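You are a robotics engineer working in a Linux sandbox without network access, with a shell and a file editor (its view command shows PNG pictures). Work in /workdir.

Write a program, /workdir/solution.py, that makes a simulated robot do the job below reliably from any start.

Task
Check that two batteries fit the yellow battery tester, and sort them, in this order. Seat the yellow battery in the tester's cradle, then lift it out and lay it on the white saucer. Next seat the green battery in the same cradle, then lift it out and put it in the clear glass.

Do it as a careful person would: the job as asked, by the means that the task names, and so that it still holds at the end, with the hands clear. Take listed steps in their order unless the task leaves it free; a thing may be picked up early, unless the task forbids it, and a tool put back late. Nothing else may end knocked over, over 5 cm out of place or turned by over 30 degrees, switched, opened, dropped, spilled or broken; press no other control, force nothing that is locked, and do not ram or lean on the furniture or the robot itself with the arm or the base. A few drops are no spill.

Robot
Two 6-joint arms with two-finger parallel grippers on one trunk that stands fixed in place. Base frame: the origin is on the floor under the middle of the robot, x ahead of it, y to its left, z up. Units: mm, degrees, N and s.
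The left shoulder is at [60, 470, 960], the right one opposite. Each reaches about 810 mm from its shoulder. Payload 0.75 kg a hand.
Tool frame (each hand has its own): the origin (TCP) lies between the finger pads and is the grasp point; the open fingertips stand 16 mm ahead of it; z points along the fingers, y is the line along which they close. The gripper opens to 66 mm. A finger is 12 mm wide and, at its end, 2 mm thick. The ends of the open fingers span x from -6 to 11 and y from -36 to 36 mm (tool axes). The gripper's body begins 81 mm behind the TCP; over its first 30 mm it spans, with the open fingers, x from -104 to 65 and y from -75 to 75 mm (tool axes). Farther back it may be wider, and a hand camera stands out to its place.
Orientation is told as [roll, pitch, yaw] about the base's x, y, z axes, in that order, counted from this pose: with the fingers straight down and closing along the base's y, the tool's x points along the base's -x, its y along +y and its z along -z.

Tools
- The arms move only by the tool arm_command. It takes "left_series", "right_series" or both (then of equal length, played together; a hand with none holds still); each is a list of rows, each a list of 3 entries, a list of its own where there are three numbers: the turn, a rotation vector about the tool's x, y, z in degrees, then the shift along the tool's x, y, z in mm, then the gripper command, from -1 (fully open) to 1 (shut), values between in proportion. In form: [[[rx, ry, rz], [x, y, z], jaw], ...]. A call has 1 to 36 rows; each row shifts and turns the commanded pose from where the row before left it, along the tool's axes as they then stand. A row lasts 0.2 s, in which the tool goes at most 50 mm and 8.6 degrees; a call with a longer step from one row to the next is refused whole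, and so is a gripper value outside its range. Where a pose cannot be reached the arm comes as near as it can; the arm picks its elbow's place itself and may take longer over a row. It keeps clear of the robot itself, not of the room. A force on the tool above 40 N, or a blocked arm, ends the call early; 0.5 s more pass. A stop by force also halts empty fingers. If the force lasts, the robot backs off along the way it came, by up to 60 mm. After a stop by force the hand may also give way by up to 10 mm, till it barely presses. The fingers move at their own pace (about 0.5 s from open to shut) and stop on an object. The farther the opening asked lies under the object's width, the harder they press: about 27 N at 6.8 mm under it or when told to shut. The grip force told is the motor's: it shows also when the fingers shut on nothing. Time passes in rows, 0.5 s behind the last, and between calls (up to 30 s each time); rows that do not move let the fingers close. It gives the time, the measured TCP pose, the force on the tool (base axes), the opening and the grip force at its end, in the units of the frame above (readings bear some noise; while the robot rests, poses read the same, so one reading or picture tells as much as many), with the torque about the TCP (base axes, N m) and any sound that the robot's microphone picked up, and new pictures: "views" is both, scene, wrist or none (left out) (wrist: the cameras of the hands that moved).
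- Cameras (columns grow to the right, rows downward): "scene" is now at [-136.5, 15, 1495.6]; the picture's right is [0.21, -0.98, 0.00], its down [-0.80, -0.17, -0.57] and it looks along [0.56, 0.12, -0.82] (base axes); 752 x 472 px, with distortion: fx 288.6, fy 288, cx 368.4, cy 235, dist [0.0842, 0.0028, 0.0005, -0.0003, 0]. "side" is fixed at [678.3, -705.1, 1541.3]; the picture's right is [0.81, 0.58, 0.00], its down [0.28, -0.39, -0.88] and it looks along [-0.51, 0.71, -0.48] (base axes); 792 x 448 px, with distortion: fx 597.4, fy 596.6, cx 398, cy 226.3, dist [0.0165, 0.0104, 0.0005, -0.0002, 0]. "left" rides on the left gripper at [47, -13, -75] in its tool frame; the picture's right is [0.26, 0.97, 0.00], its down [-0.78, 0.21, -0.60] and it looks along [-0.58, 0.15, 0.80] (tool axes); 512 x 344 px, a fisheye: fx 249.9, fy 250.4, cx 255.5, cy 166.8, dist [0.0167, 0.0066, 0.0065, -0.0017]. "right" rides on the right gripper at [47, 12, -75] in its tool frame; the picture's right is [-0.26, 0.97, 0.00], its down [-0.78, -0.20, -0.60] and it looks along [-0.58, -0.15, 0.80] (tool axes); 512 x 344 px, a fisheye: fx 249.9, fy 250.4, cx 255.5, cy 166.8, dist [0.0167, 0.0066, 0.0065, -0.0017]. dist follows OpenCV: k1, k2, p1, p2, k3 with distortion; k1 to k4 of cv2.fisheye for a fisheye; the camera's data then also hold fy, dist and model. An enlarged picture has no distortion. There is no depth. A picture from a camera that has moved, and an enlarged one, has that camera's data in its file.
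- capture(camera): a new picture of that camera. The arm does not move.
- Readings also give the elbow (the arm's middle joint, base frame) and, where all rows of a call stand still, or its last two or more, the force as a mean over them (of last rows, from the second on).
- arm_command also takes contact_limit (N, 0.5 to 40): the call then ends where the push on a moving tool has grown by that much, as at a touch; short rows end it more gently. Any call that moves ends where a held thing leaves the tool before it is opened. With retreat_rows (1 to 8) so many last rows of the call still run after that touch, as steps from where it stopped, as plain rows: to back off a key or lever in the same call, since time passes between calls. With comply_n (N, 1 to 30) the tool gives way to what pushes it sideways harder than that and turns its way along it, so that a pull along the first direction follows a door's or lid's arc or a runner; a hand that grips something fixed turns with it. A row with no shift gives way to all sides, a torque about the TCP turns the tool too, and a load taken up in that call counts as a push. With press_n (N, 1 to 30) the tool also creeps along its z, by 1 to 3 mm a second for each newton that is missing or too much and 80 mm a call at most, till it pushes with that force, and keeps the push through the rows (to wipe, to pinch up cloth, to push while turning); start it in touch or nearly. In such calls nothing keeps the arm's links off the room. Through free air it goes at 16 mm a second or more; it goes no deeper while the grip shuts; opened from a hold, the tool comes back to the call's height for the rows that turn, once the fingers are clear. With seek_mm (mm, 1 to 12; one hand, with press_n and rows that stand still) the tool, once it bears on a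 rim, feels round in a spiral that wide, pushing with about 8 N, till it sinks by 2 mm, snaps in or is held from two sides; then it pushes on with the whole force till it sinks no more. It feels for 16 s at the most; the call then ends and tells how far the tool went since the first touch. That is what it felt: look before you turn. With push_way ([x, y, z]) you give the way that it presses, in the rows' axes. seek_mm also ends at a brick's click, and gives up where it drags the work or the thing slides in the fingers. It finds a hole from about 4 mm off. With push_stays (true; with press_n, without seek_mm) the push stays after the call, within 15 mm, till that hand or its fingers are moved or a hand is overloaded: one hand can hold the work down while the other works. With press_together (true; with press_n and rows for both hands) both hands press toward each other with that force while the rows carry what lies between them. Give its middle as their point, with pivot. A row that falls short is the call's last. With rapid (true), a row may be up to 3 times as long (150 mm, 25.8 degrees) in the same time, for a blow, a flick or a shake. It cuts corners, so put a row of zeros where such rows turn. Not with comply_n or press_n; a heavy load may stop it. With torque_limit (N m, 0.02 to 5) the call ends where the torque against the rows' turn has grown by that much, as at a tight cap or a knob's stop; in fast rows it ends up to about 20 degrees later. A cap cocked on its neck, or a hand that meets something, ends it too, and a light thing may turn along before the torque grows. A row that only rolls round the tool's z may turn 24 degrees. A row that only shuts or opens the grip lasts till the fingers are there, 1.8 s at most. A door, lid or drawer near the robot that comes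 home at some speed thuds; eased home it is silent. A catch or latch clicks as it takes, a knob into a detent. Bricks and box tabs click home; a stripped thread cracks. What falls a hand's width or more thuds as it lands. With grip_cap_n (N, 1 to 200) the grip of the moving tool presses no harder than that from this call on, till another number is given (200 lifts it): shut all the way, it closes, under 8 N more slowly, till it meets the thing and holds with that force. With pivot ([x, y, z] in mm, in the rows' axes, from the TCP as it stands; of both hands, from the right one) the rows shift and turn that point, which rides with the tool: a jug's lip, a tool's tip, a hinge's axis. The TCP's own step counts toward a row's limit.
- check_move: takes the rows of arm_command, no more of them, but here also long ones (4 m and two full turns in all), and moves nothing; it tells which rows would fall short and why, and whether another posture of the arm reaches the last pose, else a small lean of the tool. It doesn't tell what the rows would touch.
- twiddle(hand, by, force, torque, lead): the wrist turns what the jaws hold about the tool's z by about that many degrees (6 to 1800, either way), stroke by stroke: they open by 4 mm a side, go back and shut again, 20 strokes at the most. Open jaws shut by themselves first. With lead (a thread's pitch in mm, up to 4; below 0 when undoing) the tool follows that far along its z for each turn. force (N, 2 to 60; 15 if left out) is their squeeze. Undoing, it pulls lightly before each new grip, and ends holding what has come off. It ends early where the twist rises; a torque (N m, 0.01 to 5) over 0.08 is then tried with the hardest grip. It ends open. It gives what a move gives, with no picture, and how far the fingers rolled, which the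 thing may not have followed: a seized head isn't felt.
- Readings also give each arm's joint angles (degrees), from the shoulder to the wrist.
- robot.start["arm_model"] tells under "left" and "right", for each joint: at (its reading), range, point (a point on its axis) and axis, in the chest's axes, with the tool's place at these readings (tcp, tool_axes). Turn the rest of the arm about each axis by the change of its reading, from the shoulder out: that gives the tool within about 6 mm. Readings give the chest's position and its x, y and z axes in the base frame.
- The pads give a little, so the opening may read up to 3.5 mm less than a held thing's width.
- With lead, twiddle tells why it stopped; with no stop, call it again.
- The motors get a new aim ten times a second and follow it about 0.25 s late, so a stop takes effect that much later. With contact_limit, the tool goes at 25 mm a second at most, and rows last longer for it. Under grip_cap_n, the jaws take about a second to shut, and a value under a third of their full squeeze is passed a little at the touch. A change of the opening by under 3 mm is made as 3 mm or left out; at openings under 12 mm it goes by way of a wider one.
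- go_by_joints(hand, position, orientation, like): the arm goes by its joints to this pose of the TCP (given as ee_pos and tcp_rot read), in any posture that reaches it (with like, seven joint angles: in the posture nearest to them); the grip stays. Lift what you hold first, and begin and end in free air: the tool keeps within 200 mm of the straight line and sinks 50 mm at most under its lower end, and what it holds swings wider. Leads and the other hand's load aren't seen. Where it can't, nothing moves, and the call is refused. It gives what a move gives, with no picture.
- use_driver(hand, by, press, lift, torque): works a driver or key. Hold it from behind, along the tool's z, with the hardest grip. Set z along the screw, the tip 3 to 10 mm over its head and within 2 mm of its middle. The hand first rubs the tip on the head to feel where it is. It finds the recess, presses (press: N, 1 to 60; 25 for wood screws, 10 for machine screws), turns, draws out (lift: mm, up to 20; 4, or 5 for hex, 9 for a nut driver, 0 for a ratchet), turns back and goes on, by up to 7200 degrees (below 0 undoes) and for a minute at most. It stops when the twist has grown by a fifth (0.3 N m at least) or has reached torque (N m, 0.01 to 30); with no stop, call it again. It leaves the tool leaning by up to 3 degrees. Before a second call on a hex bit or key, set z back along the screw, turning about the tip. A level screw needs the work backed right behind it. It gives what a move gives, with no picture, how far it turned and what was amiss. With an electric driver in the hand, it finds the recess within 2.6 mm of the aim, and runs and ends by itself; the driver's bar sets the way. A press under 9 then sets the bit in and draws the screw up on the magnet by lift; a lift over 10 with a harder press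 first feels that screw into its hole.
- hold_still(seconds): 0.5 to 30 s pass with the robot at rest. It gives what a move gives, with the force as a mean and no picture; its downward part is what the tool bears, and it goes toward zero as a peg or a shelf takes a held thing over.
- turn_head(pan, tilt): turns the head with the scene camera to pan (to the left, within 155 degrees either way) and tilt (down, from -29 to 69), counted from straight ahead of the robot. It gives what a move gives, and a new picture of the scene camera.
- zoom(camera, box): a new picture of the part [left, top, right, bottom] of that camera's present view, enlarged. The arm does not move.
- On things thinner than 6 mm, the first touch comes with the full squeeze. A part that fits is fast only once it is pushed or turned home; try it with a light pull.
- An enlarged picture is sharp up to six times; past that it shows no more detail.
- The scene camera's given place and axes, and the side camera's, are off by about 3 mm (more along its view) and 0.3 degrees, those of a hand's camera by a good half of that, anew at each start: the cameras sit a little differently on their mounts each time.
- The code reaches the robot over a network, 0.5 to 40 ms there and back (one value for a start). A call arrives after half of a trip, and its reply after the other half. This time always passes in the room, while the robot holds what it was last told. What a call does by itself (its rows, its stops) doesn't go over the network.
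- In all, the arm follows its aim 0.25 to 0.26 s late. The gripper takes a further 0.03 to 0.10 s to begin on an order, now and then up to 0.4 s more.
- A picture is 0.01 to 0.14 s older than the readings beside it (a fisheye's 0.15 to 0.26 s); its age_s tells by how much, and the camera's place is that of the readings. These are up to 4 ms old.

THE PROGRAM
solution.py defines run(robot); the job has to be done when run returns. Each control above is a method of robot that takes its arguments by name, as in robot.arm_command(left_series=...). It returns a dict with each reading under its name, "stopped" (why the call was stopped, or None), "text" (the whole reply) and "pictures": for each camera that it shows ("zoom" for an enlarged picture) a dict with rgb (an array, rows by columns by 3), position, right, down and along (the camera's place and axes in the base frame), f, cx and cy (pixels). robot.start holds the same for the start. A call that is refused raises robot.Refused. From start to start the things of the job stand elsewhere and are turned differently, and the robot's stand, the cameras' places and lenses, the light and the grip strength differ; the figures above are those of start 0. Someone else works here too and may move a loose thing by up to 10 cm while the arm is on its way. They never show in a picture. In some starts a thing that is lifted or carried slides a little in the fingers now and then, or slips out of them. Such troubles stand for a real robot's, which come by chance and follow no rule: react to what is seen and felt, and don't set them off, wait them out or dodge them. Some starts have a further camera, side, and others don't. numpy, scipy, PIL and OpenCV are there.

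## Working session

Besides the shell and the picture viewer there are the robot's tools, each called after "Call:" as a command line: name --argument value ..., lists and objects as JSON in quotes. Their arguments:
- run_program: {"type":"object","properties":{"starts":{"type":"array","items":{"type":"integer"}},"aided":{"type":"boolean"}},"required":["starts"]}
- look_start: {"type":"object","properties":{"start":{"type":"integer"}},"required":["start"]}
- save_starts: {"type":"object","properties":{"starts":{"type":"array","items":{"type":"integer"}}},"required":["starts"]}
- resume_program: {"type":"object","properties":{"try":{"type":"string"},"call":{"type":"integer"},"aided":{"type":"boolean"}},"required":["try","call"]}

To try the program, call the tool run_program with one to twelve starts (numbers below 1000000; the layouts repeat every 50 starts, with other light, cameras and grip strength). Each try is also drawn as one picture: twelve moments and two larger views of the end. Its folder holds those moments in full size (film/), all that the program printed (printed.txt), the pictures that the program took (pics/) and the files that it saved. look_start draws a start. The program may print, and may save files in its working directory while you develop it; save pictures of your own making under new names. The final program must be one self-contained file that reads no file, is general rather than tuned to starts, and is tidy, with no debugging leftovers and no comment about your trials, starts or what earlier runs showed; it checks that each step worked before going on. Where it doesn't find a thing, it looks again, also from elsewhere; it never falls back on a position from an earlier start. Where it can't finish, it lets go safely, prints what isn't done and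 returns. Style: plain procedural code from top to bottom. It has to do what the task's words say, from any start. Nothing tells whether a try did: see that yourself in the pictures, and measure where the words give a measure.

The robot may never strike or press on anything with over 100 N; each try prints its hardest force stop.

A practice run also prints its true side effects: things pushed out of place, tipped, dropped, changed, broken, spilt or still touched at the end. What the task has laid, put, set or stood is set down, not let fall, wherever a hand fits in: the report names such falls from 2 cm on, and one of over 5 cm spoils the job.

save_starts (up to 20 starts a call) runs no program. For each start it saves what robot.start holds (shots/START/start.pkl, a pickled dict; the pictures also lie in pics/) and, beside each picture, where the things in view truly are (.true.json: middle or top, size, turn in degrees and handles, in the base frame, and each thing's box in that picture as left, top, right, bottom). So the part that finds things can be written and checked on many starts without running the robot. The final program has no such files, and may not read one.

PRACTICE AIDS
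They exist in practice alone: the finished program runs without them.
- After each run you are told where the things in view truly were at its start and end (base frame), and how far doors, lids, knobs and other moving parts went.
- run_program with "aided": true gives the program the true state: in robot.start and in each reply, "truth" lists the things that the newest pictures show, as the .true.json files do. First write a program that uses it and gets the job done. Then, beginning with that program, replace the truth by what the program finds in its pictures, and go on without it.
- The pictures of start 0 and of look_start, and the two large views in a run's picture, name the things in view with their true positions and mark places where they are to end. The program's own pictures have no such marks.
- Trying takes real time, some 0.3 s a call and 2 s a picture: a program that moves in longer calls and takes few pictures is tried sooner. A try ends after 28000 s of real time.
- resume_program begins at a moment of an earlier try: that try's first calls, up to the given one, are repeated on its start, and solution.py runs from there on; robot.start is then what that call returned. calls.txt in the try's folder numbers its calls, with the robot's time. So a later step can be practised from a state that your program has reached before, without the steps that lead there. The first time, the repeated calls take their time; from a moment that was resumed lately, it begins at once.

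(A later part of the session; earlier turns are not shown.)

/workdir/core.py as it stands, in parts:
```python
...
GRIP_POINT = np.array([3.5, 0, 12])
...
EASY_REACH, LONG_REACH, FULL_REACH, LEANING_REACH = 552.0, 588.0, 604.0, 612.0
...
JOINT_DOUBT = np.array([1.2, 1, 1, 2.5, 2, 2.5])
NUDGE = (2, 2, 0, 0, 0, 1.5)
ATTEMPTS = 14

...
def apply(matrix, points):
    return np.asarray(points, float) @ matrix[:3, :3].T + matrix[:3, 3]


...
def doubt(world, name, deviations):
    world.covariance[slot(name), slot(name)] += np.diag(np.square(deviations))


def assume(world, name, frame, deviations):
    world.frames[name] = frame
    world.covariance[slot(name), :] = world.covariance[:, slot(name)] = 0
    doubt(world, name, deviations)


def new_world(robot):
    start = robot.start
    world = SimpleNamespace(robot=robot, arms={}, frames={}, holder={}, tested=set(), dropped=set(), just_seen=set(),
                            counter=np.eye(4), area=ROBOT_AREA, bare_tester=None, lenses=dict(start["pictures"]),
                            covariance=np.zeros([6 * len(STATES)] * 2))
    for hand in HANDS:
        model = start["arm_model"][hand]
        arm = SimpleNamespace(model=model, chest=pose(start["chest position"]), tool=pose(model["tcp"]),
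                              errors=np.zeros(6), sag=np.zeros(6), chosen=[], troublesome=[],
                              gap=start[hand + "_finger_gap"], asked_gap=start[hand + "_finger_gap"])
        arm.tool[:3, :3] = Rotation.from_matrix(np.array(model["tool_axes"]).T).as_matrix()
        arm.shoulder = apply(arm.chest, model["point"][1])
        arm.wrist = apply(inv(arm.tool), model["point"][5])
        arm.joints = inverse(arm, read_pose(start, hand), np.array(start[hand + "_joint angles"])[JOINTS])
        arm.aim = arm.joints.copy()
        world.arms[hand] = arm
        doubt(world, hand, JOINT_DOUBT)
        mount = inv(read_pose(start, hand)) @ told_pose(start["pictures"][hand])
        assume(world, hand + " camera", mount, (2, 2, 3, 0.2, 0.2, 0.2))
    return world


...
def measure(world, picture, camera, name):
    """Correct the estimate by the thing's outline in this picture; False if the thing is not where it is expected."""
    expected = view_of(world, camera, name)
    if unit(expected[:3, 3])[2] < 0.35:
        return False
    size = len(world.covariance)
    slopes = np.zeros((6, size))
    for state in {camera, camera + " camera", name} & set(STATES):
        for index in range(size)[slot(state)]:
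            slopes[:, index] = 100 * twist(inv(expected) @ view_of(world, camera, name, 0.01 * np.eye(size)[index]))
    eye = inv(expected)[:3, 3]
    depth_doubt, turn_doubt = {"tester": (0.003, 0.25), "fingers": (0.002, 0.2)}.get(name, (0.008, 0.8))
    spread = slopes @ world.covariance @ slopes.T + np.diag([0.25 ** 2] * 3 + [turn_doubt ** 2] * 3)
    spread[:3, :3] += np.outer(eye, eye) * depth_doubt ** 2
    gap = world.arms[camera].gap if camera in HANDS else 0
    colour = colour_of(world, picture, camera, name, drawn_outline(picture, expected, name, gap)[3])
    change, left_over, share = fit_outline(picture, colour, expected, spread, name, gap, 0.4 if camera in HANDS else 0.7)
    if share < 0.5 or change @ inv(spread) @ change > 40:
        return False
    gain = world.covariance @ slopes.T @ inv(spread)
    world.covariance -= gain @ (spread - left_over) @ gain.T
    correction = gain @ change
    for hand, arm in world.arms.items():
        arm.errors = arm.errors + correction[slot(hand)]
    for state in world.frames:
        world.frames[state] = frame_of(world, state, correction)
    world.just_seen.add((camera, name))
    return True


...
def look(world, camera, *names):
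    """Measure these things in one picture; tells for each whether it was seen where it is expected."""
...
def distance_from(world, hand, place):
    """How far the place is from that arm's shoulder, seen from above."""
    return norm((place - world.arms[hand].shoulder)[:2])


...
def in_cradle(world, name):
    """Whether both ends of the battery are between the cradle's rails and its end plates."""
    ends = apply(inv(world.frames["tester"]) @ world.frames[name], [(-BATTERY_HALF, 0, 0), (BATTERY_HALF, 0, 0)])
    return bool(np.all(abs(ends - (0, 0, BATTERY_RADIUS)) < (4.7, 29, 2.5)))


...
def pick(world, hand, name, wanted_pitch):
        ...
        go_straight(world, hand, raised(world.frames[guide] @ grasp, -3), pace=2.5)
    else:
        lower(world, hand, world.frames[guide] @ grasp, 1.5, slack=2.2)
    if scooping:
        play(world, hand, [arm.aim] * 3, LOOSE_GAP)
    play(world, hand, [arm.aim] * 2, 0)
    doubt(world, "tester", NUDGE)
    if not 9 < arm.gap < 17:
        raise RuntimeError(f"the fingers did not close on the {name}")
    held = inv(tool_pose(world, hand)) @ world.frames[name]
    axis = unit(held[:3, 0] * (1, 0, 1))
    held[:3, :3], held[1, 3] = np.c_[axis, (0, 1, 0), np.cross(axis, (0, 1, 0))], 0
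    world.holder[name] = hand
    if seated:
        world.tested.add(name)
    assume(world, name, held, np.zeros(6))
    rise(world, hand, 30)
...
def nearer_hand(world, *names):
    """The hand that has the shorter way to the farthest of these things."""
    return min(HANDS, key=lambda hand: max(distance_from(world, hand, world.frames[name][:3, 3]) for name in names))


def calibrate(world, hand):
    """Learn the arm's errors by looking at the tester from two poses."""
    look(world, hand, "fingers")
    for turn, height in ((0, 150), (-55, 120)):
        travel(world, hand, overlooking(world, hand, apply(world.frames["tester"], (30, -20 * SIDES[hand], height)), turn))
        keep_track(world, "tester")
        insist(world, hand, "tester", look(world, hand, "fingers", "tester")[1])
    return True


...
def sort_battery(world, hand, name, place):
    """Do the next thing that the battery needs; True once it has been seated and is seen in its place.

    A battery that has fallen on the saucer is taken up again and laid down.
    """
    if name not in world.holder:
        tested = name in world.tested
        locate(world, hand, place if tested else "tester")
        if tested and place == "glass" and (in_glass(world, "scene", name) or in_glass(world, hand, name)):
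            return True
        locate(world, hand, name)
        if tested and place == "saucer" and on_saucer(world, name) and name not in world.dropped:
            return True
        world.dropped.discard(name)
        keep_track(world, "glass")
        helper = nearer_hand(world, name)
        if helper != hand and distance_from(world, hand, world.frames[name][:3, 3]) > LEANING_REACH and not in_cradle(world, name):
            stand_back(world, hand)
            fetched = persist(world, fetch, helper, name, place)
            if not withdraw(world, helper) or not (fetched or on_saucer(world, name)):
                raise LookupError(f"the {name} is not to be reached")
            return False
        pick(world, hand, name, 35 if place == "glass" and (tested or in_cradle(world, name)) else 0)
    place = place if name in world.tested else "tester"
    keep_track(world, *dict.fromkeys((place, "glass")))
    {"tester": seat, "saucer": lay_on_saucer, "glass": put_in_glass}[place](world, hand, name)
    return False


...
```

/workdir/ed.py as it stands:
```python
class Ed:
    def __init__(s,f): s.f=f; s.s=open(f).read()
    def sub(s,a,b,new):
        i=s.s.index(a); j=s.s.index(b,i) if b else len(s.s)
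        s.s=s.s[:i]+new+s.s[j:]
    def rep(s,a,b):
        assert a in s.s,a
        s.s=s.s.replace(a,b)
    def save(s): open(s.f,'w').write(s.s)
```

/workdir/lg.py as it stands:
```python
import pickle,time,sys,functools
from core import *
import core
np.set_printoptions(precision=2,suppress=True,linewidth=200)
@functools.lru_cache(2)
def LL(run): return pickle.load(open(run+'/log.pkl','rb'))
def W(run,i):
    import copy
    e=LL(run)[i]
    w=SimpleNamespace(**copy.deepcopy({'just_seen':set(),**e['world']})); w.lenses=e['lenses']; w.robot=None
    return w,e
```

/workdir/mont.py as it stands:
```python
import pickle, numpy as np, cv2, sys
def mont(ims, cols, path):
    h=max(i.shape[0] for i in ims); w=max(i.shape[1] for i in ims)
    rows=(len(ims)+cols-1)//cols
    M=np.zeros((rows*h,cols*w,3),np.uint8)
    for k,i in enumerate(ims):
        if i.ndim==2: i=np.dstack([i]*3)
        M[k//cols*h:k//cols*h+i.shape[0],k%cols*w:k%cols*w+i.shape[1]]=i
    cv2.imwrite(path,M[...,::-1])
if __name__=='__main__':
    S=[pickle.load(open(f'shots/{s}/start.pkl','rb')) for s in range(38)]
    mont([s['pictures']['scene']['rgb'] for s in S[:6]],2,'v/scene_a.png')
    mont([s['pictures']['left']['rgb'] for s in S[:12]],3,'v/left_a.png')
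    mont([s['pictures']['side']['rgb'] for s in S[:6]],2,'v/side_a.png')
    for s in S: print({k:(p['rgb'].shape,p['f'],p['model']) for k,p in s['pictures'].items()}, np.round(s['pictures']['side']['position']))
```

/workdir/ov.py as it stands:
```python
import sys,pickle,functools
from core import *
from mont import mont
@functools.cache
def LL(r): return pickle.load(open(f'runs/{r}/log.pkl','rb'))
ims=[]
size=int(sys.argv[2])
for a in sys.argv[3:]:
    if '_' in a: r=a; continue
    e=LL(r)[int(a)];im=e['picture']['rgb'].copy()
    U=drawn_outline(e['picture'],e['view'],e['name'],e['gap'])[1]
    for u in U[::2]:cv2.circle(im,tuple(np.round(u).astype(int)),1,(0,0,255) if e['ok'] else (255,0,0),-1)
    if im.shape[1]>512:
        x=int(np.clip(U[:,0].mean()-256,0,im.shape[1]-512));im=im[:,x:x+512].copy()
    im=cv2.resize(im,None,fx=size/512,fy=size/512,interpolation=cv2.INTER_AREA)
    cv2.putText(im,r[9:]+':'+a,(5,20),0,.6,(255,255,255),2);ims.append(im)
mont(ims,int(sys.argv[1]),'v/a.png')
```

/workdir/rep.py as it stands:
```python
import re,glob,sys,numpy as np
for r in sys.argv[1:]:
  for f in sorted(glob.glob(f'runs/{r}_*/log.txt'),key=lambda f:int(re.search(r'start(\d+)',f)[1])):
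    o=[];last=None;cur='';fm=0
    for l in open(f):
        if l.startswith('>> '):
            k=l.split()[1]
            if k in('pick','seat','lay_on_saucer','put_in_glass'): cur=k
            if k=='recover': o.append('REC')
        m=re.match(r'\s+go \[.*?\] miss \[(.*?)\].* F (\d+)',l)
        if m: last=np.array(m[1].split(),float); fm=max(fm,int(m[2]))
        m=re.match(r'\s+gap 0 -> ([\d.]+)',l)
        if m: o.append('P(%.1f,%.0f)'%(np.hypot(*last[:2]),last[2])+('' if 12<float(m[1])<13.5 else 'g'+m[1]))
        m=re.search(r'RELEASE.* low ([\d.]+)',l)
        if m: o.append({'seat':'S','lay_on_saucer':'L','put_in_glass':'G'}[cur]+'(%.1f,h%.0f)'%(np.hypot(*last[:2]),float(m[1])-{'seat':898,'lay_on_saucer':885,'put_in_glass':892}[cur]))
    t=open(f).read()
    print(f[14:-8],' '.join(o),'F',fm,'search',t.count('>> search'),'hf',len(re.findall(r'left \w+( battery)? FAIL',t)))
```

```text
truly, at the start (base frame, mm): rechargeable battery middle [238.0, 91.0, 887.0], turned -33.0 degrees; battery tester cradle top [352.0, 200.0, 898.0], turned 0.0 degrees; saucer middle [332.0, -31.0, 889.0], turned 67.0 degrees; rechargeable battery middle [291.0, 203.0, 887.0], turned -167.0 degrees; water glass middle [397.0, 367.0, 926.0], turned -57.0 degrees; encoder enter key middle [404.0, 493.0, 917.0], slid to -0.0 (shut 0.0, open 2.0); encoder nine key middle [427.0, 493.0, 917.0], slid to -0.0 (shut 0.0, open 2.0); encoder zero key middle [404.0, 518.0, 917.0], slid to -0.0 (shut 0.0, open 2.0); returned key card middle [278.0, 510.0, 880.0], turned -98.0 degrees; encoder six key middle [450.0, 493.0, 917.0], slid to -0.0 (shut 0.0, open 2.0); encoder eight key middle [427.0, 518.0, 917.0], slid to -0.0 (shut 0.0, open 2.0); encoder clear key middle [404.0,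 543.0, 917.0], slid to -0.0 (shut 0.0, open 2.0); battery test button middle [392.0, 200.0, 900.0], slid to -0.0 (shut 0.0, open 2.0); encoder five key middle [450.0, 518.0, 917.0], slid to -0.0 (shut 0.0, open 2.0); encoder three key middle [473.0, 493.0, 917.0], slid to -0.0 (shut 0.0, open 2.0); encoder seven key middle [427.0, 543.0, 917.0], slid to -0.0 (shut 0.0, open 2.0)
truly, at the end (base frame, mm): rechargeable battery middle [334.0, -33.0, 892.0], turned -150.0 degrees; battery tester cradle top [351.0, 200.0, 898.0], turned 0.0 degrees; saucer middle [332.0, -31.0, 889.0], turned 67.0 degrees; rechargeable battery middle [395.0, 365.0, 899.0], turned -51.0 degrees; water glass middle [397.0, 367.0, 926.0], turned -57.0 degrees; encoder enter key middle [404.0, 493.0, 917.0], slid to -0.0 (shut 0.0, open 2.0); encoder nine key middle [427.0, 493.0, 917.0], slid to -0.0 (shut 0.0, open 2.0); encoder zero key middle [404.0, 518.0, 917.0], slid to -0.0 (shut 0.0, open 2.0); encoder eight key middle [427.0, 518.0, 917.0], slid to -0.0 (shut 0.0, open 2.0); encoder six key middle [450.0, 493.0, 917.0], slid to -0.0 (shut 0.0, open 2.0); encoder clear key middle [404.0, 543.0, 917.0], slid to -0.0 (shut 0.0, open 2.0); encoder five key middle [450.0, 518.0, 917.0], slid to -0.0 (shut 0.0, open 2.0); encoder seven key middle [427.0, 543.0, 917.0], slid to -0.0 (shut 0.0, open 2.0); encoder three key middle [473.0, 493.0, 917.0], slid to -0.0 (shut 0.0, open 2.0); encoder four key middle [450.0, 543.0, 917.0], slid to -0.0 (shut 0.0, open 2.0); encoder two key middle [473.0, 518.0, 917.0], slid to -0.0 (shut 0.0, open 2.0)
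truly, parts that move: encoder enter key slides from 0 (shut) to 2 (open) mm: -0 at the start, -0 to -0 on the way, -0 at the end; encoder nine key slides from 0 (shut) to 2 (open) mm: -0 at the start, -0 to -0 on the way, -0 at the end; encoder zero key slides from 0 (shut) to 2 (open) mm: -0 at the start, -0 to -0 on the way, -0 at the end; encoder six key slides from 0 (shut) to 2 (open) mm: -0 at the start, -0 to -0 on the way, -0 at the end; encoder eight key slides from 0 (shut) to 2 (open) mm: -0 at the start, -0 to -0 on the way, -0 at the end; encoder clear key slides from 0 (shut) to 2 (open) mm: -0 at the start, -0 to -0 on the way, -0 at the end; battery test button slides from 0 (shut) to 2 (open) mm: -0 at the start, -0 to -0 on the way, -0 at the end; encoder five key slides from 0 (shut) to 2 (open) mm: -0 at the start, -0 to -0 on the way, -0 at the end
Done

start 6013: the program ran to its end; ended at 297 s after 227 calls; force stops 0; side effects: none; picture: runs/028_start6013/film.png
truly, at the start (base frame, mm): rechargeable battery middle [247.0, 66.0, 887.0], turned -36.0 degrees; battery tester cradle top [352.0, 150.0, 898.0], turned 0.0 degrees; saucer middle [365.0, -52.0, 889.0], turned -82.0 degrees; rechargeable battery middle [309.0, 331.0, 887.0], turned -81.0 degrees; water glass middle [383.0, 303.0, 926.0], turned 144.0 degrees; encoder enter key middle [404.0, 443.0, 917.0], slid to -0.0 (shut 0.0, open 2.0); returned key card middle [278.0, 460.0, 880.0], turned -98.0 degrees; encoder zero key middle [404.0, 468.0, 917.0], slid to -0.0 (shut 0.0, open 2.0); encoder nine key middle [427.0, 443.0, 917.0], slid to -0.0 (shut 0.0, open 2.0); encoder clear key middle [404.0, 493.0, 917.0], slid to -0.0 (shut 0.0, open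 2.0); encoder eight key middle [427.0, 468.0, 917.0], slid to -0.0 (shut 0.0, open 2.0); encoder six key middle [450.0, 443.0, 917.0], slid to -0.0 (shut 0.0, open 2.0); encoder seven key middle [427.0, 493.0, 917.0], slid to -0.0 (shut 0.0, open 2.0); encoder five key middle [450.0, 468.0, 917.0], slid to -0.0 (shut 0.0, open 2.0); encoder three key middle [473.0, 443.0, 917.0], slid to -0.0 (shut 0.0, open 2.0); encoder four key middle [450.0, 493.0, 917.0], slid to -0.0 (shut 0.0, open 2.0)
truly, at the end (base frame, mm): rechargeable battery middle [362.0, -52.0, 892.0], turned -133.0 degrees; battery tester cradle top [352.0, 150.0, 898.0], turned 0.0 degrees; saucer middle [365.0, -52.0, 889.0], turned -82.0 degrees; rechargeable battery middle [384.0, 304.0, 901.0], turned 115.0 degrees; water glass middle [383.0, 303.0, 926.0], turned 144.0 degrees; encoder enter key middle [404.0, 443.0, 917.0], slid to -0.0 (shut 0.0, open 2.0); encoder zero key middle [404.0, 468.0, 917.0], slid to -0.0 (shut 0.0, open 2.0); encoder nine key middle [427.0, 443.0, 917.0], slid to -0.0 (shut 0.0, open 2.0); encoder clear key middle [404.0, 493.0, 917.0], slid to -0.0 (shut 0.0, open 2.0); encoder eight key middle [427.0, 468.0, 917.0], slid to -0.0 (shut 0.0, open 2.0); encoder seven key middle [427.0, 493.0, 917.0], slid to -0.0 (shut 0.0, open 2.0); encoder six key middle [450.0, 443.0, 917.0], slid to -0.0 (shut 0.0, open 2.0); encoder five key middle [450.0, 468.0, 917.0], slid to -0.0 (shut 0.0, open 2.0); encoder four key middle [450.0, 493.0, 917.0], slid to -0.0 (shut 0.0, open 2.0); encoder three key middle [473.0, 443.0, 917.0], slid to -0.0 (shut 0.0, open 2.0); encoder two key middle [473.0, 468.0, 917.0], slid to -0.0 (shut 0.0, open 2.0)
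truly, parts that move: encoder enter key slides from 0 (shut) to 2 (open) mm: -0 at the start, -0 to -0 on the way, -0 at the end; encoder zero key slides from 0 (shut) to 2 (open) mm: -0 at the start, -0 to -0 on the way, -0 at the end; encoder nine key slides from 0 (shut) to 2 (open) mm: -0 at the start, -0 to -0 on the way, -0 at the end; encoder clear key slides from 0 (shut) to 2 (open) mm: -0 at the start, -0 to -0 on the way, -0 at the end; encoder eight key slides from 0 (shut) to 2 (open) mm: -0 at the start, -0 to -0 on the way, -0 at the end; encoder six key slides from 0 (shut) to 2 (open) mm: -0 at the start, -0 to -0 on the way, -0 at the end; encoder seven key slides from 0 (shut) to 2 (open) mm: -0 at the start, -0 to -0 on the way, -0 at the end; encoder five key slides from 0 (shut) to 2 (open) mm: -0 at the start, -0 to -0 on the way, -0 at the end
Trying again: the fingers did not close on the yellow battery
Trying again: the fingers did not close on the yellow battery
Trying again: the fingers did not close on the yellow battery
Trying again: the fingers did not close on the yellow battery
Trying again: the fingers did not close on the yellow battery
Trying again: stopped in row 2 (left hand): the held thing left the tool; the commanded pose is now the measured one
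Done

start 6139: the program ran to its end; ended at 190 s after 144 calls; force stops 0; side effects: none; picture: runs/028_start6139/film.png
truly, at the start (base frame, mm): rechargeable battery middle [370.0, -39.0, 887.0], turned 21.0 degrees; battery tester cradle top [567.0, 69.0, 898.0], turned -45.0 degrees; saucer middle [461.0, -141.0, 889.0], turned -146.0 degrees; rechargeable battery middle [657.0, 260.0, 887.0], turned 41.0 degrees; water glass middle [658.0, 140.0, 926.0], turned -157.0 degrees; ink pad middle [543.0, -260.0, 885.0], turned -135.0 degrees; battery test button middle [595.0, 41.0, 900.0], slid to -0.0 (shut 0.0, open 2.0); battery tester middle [594.0, 42.0, 893.0], turned -135.0 degrees
truly, at the end (base frame, mm): rechargeable battery middle [478.0, -166.0, 892.0], turned 38.0 degrees; battery tester cradle top [568.0, 68.0, 898.0], turned -44.0 degrees; saucer middle [461.0, -141.0, 889.0], turned -146.0 degrees; rechargeable battery middle [667.0, 128.0, 913.0], turned 108.0 degrees; water glass middle [658.0, 139.0, 926.0], turned -155.0 degrees; ink pad middle [543.0, -260.0, 885.0], turned -135.0 degrees
truly, parts that move: battery test button slides from 0 (shut) to 2 (open) mm: -0 at the start, -0 to -0 on the way, -0 at the end; encoder enter key slides from 0 (shut) to 2 (open) mm: -0 at the start, -0 to -0 on the way, -0 at the end; stationery drawer slides from 0 (shut) to 296 (open) mm: 0 at the start, 0 to 0 on the way, 0 at the end; encoder nine key slides from 0 (shut) to 2 (open) mm: -0 at the start, -0 to -0 on the way, -0 at the end; encoder six key slides from 0 (shut) to 2 (open) mm: -0 at the start, -0 to -0 on the way, -0 at the end; encoder zero key slides from 0 (shut) to 2 (open) mm: -0 at the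 start, -0 to -0 on the way, -0 at the end; encoder three key slides from 0 (shut) to 2 (open) mm: -0 at the start, -0 to -0 on the way, -0 at the end; encoder eight key slides from 0 (shut) to 2 (open) mm: -0 at the start, -0 to -0 on the way, -0 at the end
Done
```

```bash
cd /workdir && python rep.py 028 | cut -c1-200; grep -v '^    J' runs/028_start5001/log.txt | grep -v "fingers ok" | cut -c1-220 | grep -B14 -A8 "^Trying" | grep -v "^>> \(search\)"; echo; grep -v '^    J' runs/028_start6013/log.txt | grep -v "fingers ok" | cut -c1-150 | grep -m2 -B16 -A3 "^Trying" | grep -v "^>> \(search\)"
```

```text
5001 P(0.1,1) S(1.3,h5) P(2.8,-3) REC F 17 search 17 hf 10
5102 P(0.4,0) S(1.7,h8) P(2.5,-4) L(0.2,h1) P(0.5,-1) S(1.0,h4) P(0.5,-4) G(1.4,h16) F 18 search 12 hf 1
5203 P(0.4,-2) S(1.9,h4) P(1.3,-3) L(0.5,h6) P(1.5,-1) S(1.5,h6) P(0.8,-4) G(0.2,h12) F 27 search 10 hf 0
5305 P(2.6,-1) S(1.6,h4) P(1.3,-3) L(2.1,h2) P(0.7,-0) S(1.7,h4) P(0.7,-4) G(1.3,h17) F 21 search 7 hf 0
5406 REC P(0.1,-1) S(1.1,h5) P(1.1,-1) S(2.1,h1) P(1.7,-3) L(1.0,h8) P(0.6,-1) S(1.0,h5) P(0.7,-3) G(0.2,h18) F 25 search 13 hf 3
5507 P(0.6,2) S(0.4,h7) P(0.5,-3) L(0.7,h2) P(1.2,-1) S(1.4,h6) P(0.8,-3) G(1.2,h17) F 21 search 8 hf 1
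5608 P(1.1,-1) S(1.4,h4) P(1.8,-3) L(0.7,h3) P(0.9,-1) S(1.2,h3) P(1.3,-4) G(1.6,h13) F 17 search 8 hf 0
5710 P(0.8,-0) S(1.7,h5) P(1.5,-3) L(0.5,h2) P(1.3,-0) S(0.6,h5) P(1.8,-3) G(1.6,h15) F 16 search 5 hf 0
5811 P(0.6,-1) S(0.8,h3) P(2.8,-4) L(0.4,h4) REC P(1.7,0) S(1.8,h5) P(1.9,-4) G(0.6,h28) F 27 search 13 hf 3
5912 P(0.8,1) S(1.6,h7) P(0.9,-3) L(1.3,h2) P(1.7,-1) S(0.9,h5) P(0.7,-4) G(1.1,h12) F 14 search 11 hf 0
6013 P(1.1,0)g0.0 REC P(1.2,-1)g0.0 REC P(1.7,-0)g0.0 REC P(0.9,-1)g0.0 REC P(0.3,1)g0.0 REC REC P(1.6,3) S(0.9,h9) P(1.4,1) L(0.8,h4) P(0.6,-0) S(0.1,h5) P(1.0,-2) G(1.6,h14) F 24 search 28 hf 16
6139 P(2.7,1) S(1.2,h2) P(2.5,-7) L(1.4,h1) P(0.3,-0) S(1.1,h8) P(2.3,-8) G(0.9,h36) F 37 search 14 hf 3
  go [355.6 202.5 937.8] miss [-0.1 -0.1 -1.9] tilt [-2.6 -2.4  0. ] F 10 c43
>> sort_battery ['left', 'yellow battery', 'saucer'] call 43
  M23 scene tester ok share 0.84 chi 0 d [-1.3 -0.4  1.1 -0.1 -0.   0.2] at [354.2 202.6 898.1] err 
  M24 scene yellow battery ok share 0.75 chi 0 d [ 0.3  0.5  0.7 -0.  -0.   0.2] at [356.  203.3 904.9] err 
  M25 scene glass ok share 0.83 chi 3 d [ 2.7  2.4 -4.9  0.8 -0.9  0. ] at [261.4 325.5 880. ] err 
>> pick ['left', 'yellow battery', 0] call 46
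  choose left [   0.    0. -100.] [ 42.6  12.9 100.8  -0.   66.3 -47.3] reach 430
  M27 left tester ok share 0.94 chi 1 d [ 0.6 -0.1 -0.1 -0.1 -0.1 -0.2] at [354.4 202.6 898.1] err [ 1.1 -0.   0.  -3.  -0.8  0.3]
  go [354.4 203.2 918.9] miss [-1.8  1.7  1.1] tilt [-1.  -1.3 -0.3] F 16 c48
  M29 left tester ok share 0.96 chi 1 d [ 0.2 -0.1 -0.1 -0.1 -0.1  0.1] at [354.4 202.6 898.1] err [ 1.1 -0.   0.  -3.  -0.8  0.3]
  go [354.4 203.2 917.8] miss [-0.4 -0.1 -0.8] tilt [-0.8 -0.6  0.1] F 9 c50
  go [354.4 203.2 903.9] miss [-2.4  1.4 -3.1] tilt [-0.   0.1  0.2] F 17 c51
  gap 0 -> 12.5 F 33.5
  !! call 53 60.7 stopped in row 7 (left hand): the held thing left the tool; the commanded pose is now the measured one [] [354.1, 197.8, 950.5] 0.0 [5.2, -2.4, 2.7]
Trying again: the yellow battery slipped out of the fingers
>> recover ['left', 1] call 53
>> sort_battery ['left', 'yellow battery', 'saucer'] call 53
  M30 scene saucer ok share 1.00 chi 2 d [ 5.9  0.3 -6.8  0.2 -0.3  0. ] at [422.9  37.1 880. ] err 
  M31 scene tester ok share 0.91 chi 1 d [-0.4 -0.2  0.7 -0.1  0.2  0.1] at [354.6 202.6 898.1] err 
  M32 scene yellow battery FAIL share 0.00 chi 0 d [ 0.  0. -0. -0.  0.  0.] at [198.7 169.9 886.9] err 
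  M33 scene yellow battery FAIL share 0.00 chi 0 d [-0.  0. -0.  0. -0. -0.] at [182.7 185.9 886.9] err 
  M34 scene yellow battery FAIL share 0.47 chi 1 d [-0.1 -5.2  0.5 -0.   0.  -0.2] at [567.7  89.9 886.9] err 

  M10 scene tester ok share 0.84 chi 0 d [-0.8 -0.2  1.  -0.   0.1  0. ] at [354.7 149.9 898. ] err 
  M12 left tester ok share 0.92 chi 21 d [ 3.5 -1.3 -0.  -0.1 -0.1 -0. ] at [355.2 149.9 898. ] err [-0.3  0.4  1.2  1.6 -1.6  1.9]
>> sort_battery ['left', 'yellow battery', 'saucer'] call 21
  M13 scene yellow battery ok share 0.83 chi 0 d [0.7 0.7 1.8 0.  0.1 0.2] at [248.9  67.  886.9] err 
  M14 scene glass ok share 0.74 chi 1 d [-0.6  0.4 -0.2 -0.2 -0.6 -0. ] at [387.2 302.2 880. ] err 
>> pick ['left', 'yellow battery', 0] call 23
  choose left [   0.    0. -100.] [64.7 22.9 89.7  0.  67.4 28.6] reach 469
  gap 27.0 -> 27.0 F 0.1
>> travel ['left'] call 24
  M15 left fingers FAIL share 0.93 chi 74 d [ 1.5  2.5 -3.5  0.  -0.1  0.3] at  err [-0.3  0.4  1.2  1.6 -1.6  1.9]
  M16 left yellow battery ok share 0.82 chi 14 d [ 5.3  1.1 -0.5 -0.1  0.   0.1] at [248.9  69.3 887. ] err [-1.   0.6  0.6  1.8 -1.1  1.3]
  go [249.   69.2 898.1] miss [-1.  -0.   2.2] tilt [ 0.  -0.4  0.1] F 7 c27
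  M17 left fingers FAIL share 0.94 chi 67 d [ 1.4  2.3 -3.2  0.  -0.2  0.3] at  err [-1.   0.6  0.6  1.8 -1.1  1.3]
  M18 left yellow battery ok share 0.80 chi 1 d [ 0.1  0.5  0.4 -0.1  0.3  0.1] at [248.9  69.1 887. ] err [-1.   0.6  0.6  1.9 -1.2  1.3]
  go [249.   69.  886.1] miss [-0.9 -0.7  0.3] tilt [-0.3  0.6  0.1] F 11 c29
  gap 0 -> 0.0 F 15.6
Trying again: the fingers did not close on the yellow battery
>> recover ['left', 1] call 30
  go [249.4  67.3 914.8] miss [ 0.3 -0.3 -2.6] tilt [ 1.2 -2.3 -0. ] F 10 c31
>> sort_battery ['left', 'yellow battery', 'saucer'] call 31
--
>> travel ['left'] call 35
  M21 scene tester ok share 0.82 chi 0 d [-1.2 -0.1  0.7  0.1  0.  -0. ] at [355.4 152.  898. ] err 
  M22 scene yellow battery ok share 0.83 chi 0 d [ 0.8 -0.5  1.4  0.   0.1 -0.7] at [249.4  70.2 887. ] err 
  M23 scene glass ok share 0.75 chi 2 d [ 0.5 -0.3  0.3 -0.2 -1.1 -0. ] at [389.1 304.  880. ] err 
>> pick ['left', 'yellow battery', 0] call 39
  choose left [   0.    0. -100.] [64.4 22.4 90.5  0.  67.1 27.7] reach 467
  gap 27.0 -> 27.0 F 0.1
>> travel ['left'] call 40
  M24 left fingers FAIL share 0.93 chi 67 d [ 1.4  2.3 -3.1  0.1 -0.1  0.3] at  err [-1.   0.6  0.7  1.9 -1.2  1.3]
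  M25 left yellow battery ok share 0.98 chi 0 d [ 0.4 -0.1  1.1  0.   0.1  0.1] at [249.3  70.3 887. ] err [-1.   0.7  0.7  1.9 -1.3  1.2]
  go [249.4  70.2 898.1] miss [ 0.8  1.3 -0.2] tilt [ 0.7 -1.2 -0.2] F 8 c43
  M26 left fingers FAIL share 0.94 chi 67 d [ 1.4  2.3 -3.2  0.  -0.1  0.3] at  err [-1.   0.7  0.7  1.9 -1.3  1.2]
  M27 left yellow battery ok share 0.98 chi 1 d [ 0.2  0.1  0.1 -0.   0.3  0.4] at [249.3  70.3 887. ] err [-1.1  0.7  0.6  2.  -1.2  1.2]
  go [249.4  70.2 898.3] miss [ 0.2 -0.6 -0. ] tilt [ 0.6 -0.9 -0. ] F 5 c45
  go [249.4  70.2 886.1] miss [-0.3  1.2 -0.7] tilt [ 0.  -0.5  0.1] F 7 c46
  gap 0 -> 0.0 F 15.7
Trying again: the fingers did not close on the yellow battery
>> recover ['left', 2] call 47
  go [249.4  68.6 913.9] miss [ 0.6 -0.3 -1.9] tilt [ 1.2 -2.1  0.1] F 9 c48
>> sort_battery ['left', 'yellow battery', 'saucer'] call 48
```

```bash
cd /workdir && grep "fingers" runs/028_start6013/log.txt | cut -c1-110 | head -4; for f in runs/02[78]_*/log.txt; do echo $f $(grep "left fingers" $f | head -4 | sed 's/.*fingers \([a-zA-Z]*\) share \([0-9.]*\) chi \([0-9]*\).*/\1 \2 chi\3;/'); done; python ov.py 3 450 028_start6013 6 8 15
```

```text
  M6 left fingers ok share 0.50 chi 11 d [-0.3 -4.7  5.6  0.2 -0.   0.1] at  err [0. 0. 0. 0. 0. 0.]
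  M8 left fingers ok share 0.65 chi 14 d [ 1.2  0.2 -1.1  0.3 -0.1 -0.8] at  err [0. 0. 0. 0. 0. 0.]
  M11 left fingers ok share 0.68 chi 6 d [ 0.5  0.2 -0.6  0.1 -0.1 -0.4] at  err [-0.5  0.9  0.6  2.  -1.6  1.
  M15 left fingers FAIL share 0.93 chi 74 d [ 1.5  2.5 -3.5  0.  -0.1  0.3] at  err [-0.3  0.4  1.2  1.6 -1.6 
runs/027_start189/log.txt ok 0.85 chi2; ok 0.85 chi0; ok 0.99 chi0; ok 0.99 chi1;
runs/027_start289/log.txt ok 0.78 chi3; ok 0.83 chi0; ok 0.99 chi0; ok 0.99 chi0;
runs/027_start39/log.txt ok 0.83 chi2; ok 0.86 chi0; ok 0.99 chi0; ok 0.99 chi0;
runs/027_start50/log.txt ok 0.65 chi2; ok 0.99 chi0; ok 1.00 chi0; FAIL 0.46 chi0;
runs/027_start59/log.txt ok 0.67 chi1; ok 0.97 chi0; ok 0.94 chi0; ok 0.86 chi0;
runs/027_start77/log.txt ok 0.67 chi5; ok 1.00 chi0; ok 0.99 chi0; ok 0.99 chi1;
runs/027_start83/log.txt ok 0.64 chi4; ok 1.00 chi0; ok 0.97 chi0; ok 0.99 chi1;
runs/027_start93/log.txt ok 0.76 chi1; ok 0.93 chi0; ok 0.83 chi0; ok 1.00 chi0;
runs/028_start5001/log.txt ok 0.75 chi1; ok 1.00 chi0; ok 0.94 chi0; ok 0.93 chi1;
runs/028_start5102/log.txt ok 0.67 chi3; ok 0.96 chi0; ok 0.97 chi0; ok 0.96 chi1;
runs/028_start5203/log.txt ok 0.65 chi0; ok 0.99 chi0; ok 1.00 chi0; ok 0.85 chi0;
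runs/028_start5305/log.txt ok 0.78 chi2; ok 0.99 chi0; ok 0.99 chi0; ok 0.97 chi1;
runs/028_start5406/log.txt ok 0.60 chi3; ok 0.99 chi0; ok 0.92 chi0; ok 1.00 chi0;
runs/028_start5507/log.txt ok 0.56 chi3; ok 0.97 chi0; ok 1.00 chi0; ok 0.99 chi0;
runs/028_start5608/log.txt ok 0.68 chi1; ok 0.93 chi0; ok 0.97 chi0; ok 0.94 chi0;
runs/028_start5710/log.txt ok 0.68 chi1; ok 0.99 chi0; ok 0.99 chi0; ok 0.99 chi0;
runs/028_start5811/log.txt ok 0.76 chi1; ok 0.99 chi0; ok 0.96 chi0; ok 0.97 chi0;
runs/028_start5912/log.txt ok 0.65 chi2; ok 0.97 chi0; ok 1.00 chi0; ok 0.97 chi0;
runs/028_start6013/log.txt ok 0.50 chi11; ok 0.65 chi14; ok 0.68 chi6; FAIL 0.93 chi74;
runs/028_start6139/log.txt ok 0.81 chi1; ok 0.89 chi0; ok 0.99 chi0; ok 0.99 chi0;
```

View /workdir/v/a.png

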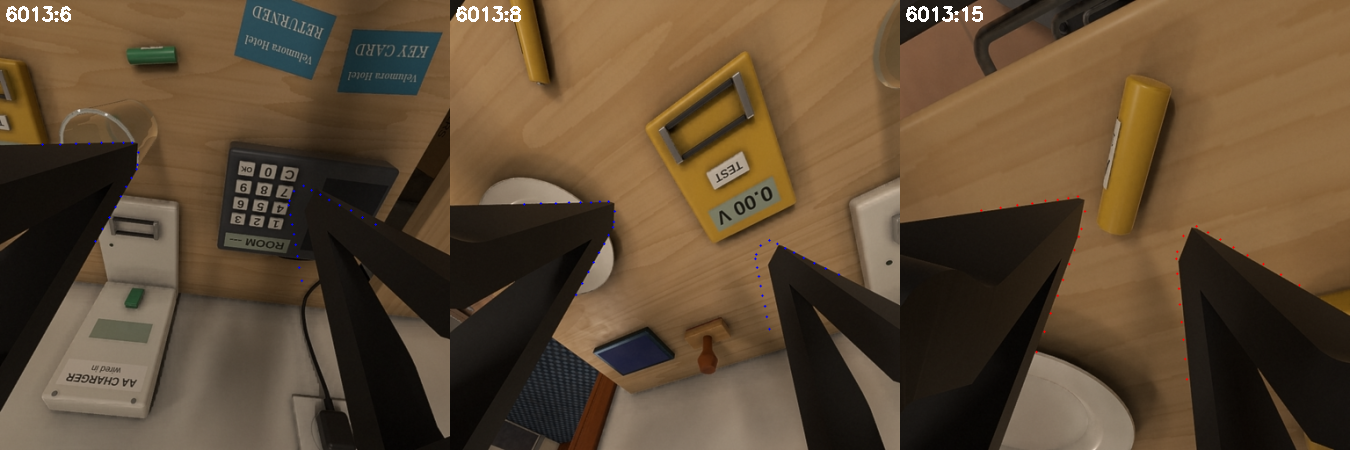

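```bash
cd /workdir && python - <<'E'
from ed import Ed
e=Ed('core.py')
e.rep('''    look(world, hand, "fingers")
    for turn, height''','''    for turn, height''')
e.rep('"""Learn the arm\'s errors by looking at the tester from two poses."""','"""Learn the errors of the arm and its camera by looking at the fingers and the tester from two poses."""')
e.rep("    if share < 0.5 or change","    if share < (0.72 if name == \"fingers\" else 0.5) or change")
e.rep("NUDGE = (2, 2, 0, 0, 0, 1.5)\n","MOUNT_DOUBT = (2, 2, 3, 0.2, 0.2, 0.2)\nNUDGE = (2, 2, 0, 0, 0, 1.5)\n")
e.rep('mount, (2, 2, 3, 0.2, 0.2, 0.2))','mount, MOUNT_DOUBT)')
e.rep('''        raise RuntimeError(f"the fingers did not close''','''        doubt(world, hand + " camera", MOUNT_DOUBT)
        raise RuntimeError(f"the fingers did not close''')
e.rep('''        helper = nearer_hand(world, name)
        if helper != hand and distance_from(world, hand, world.frames[name][:3, 3]) > LEANING_REACH and not in_cradle(world, name):
''','''        helper, too_far = nearer_hand(world, name), distance_from(world, hand, world.frames[name][:3, 3]) > LEANING_REACH
        if too_far and helper != hand and not in_cradle(world, name):
''')
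e.save()
E
cat > t5.py <<'E'
from lg import *
import glob
for run in sorted(glob.glob(sys.argv[1])):
    L=LL(run); idx=[i for i,e in enumerate(L) if e['name']=='fingers' and e['camera']=='left']
    w0,_=W(run,idx[0]); wl,_=W(run,len(L)-1); o=[]
    for i in idx[1:4]:
        w,e=W(run,i); assume(w,'left camera',w0.frames['left camera'],MOUNT_DOUBT)
        ok=measure(w,e['picture'],'left','fingers')
        o.append('%s %s'%(ok,apply(inv(w.frames['left camera']),GRIP_POINT)-apply(inv(wl.frames['left camera']),GRIP_POINT)))
    print(run[14:],*o)
E
python t5.py 'runs/027*' > o1.txt & python t5.py 'runs/028*' > o2.txt; wait; cat o1.txt o2.txt; grep -A3 "gap 0 -> 12.5" runs/028_start5001/log.txt | cut -c1-200 | tail -4
```

```text
189 True [-0.    0.17 -0.1 ] True [-0.08  0.09  0.02] True [ 0.    0.25 -0.9 ]
289 True [0.01 0.06 0.02] True [-0.05  0.02  0.05] True [ 0.05  0.13 -0.26]
39 True [-0.07  0.07  0.12] True [-0.11  0.04  0.13] True [ 0.   -0.03  0.34]
50 True [-0.01  0.07 -0.1 ] True [-0.04  0.18 -0.3 ] False [ 0.36  2.49 -0.21]
59 True [-0.03 -0.06  0.04] True [ 0.02 -0.06  0.04] True [ 0.07  0.01 -0.1 ]
77 True [-0.05  0.13  0.03] True [-0.01  0.13 -0.  ] True [ 0.05  0.29 -0.74]
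83 True [-0.05  0.05  0.07] True [-0.05  0.14 -0.17] True [ 0.08  0.2  -0.58]
93 True [-0.06  0.02 -0.04] True [-0.03 -0.02  0.09] True [ 0.05 -0.02  0.16]
5001 True [-0.1   0.07 -0.03] True [-0.05  0.08 -0.04] True [ 0.05  0.13 -0.02]
5102 True [-0.02  0.15 -0.31] True [-0.01  0.08 -0.29] True [ 0.05  0.06 -0.04]
5203 True [-0.04  0.06 -0.07] True [-0.02  0.05 -0.05] True [ 0.01  0.12 -0.31]
5305 True [-0.03  0.04  0.02] True [-0.04  0.05  0.  ] True [ 0.01  0.15 -0.5 ]
5406 True [-0.    0.14 -0.1 ] True [ 0.03  0.14 -0.12] True [ 0.03  0.23 -0.51]
5507 True [-0.02  0.01  0.26] True [-0.02  0.02  0.2 ] True [ 0.04  0.08 -0.31]
5608 True [-0.07 -0.06  0.19] True [-0.07  0.13 -0.15] True [ 0.    0.18 -0.38]
5710 True [-0.05 -0.01  0.16] True [-0.08  0.    0.11] True [ 0.02  0.02 -0.01]
5811 True [-0.12 -0.14  0.28] True [-0.03 -0.12  0.34] True [0.03 0.02 0.  ]
5912 True [-0.04  0.07  0.02] True [-0.02  0.1  -0.06] True [ 0.03  0.14 -0.36]
6013 True [ 0.28  0.54 -2.07] True [ 0.24  0.64 -2.23] True [ 0.35  0.56 -1.95]
6139 True [-0.01  0.16 -0.18] True [-0.07  0.01  0.04] True [ 0.    0.09 -0.34]
  gap 0 -> 12.5 F 33.5
  !! call 53 60.7 stopped in row 7 (left hand): the held thing left the tool; the commanded pose is now the measured one [] [354.1, 197.8, 950.5] 0.0 [5.2, -2.4, 2.7]
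Trying again: the yellow battery slipped out of the fingers
>> recover ['left', 1] call 53
```

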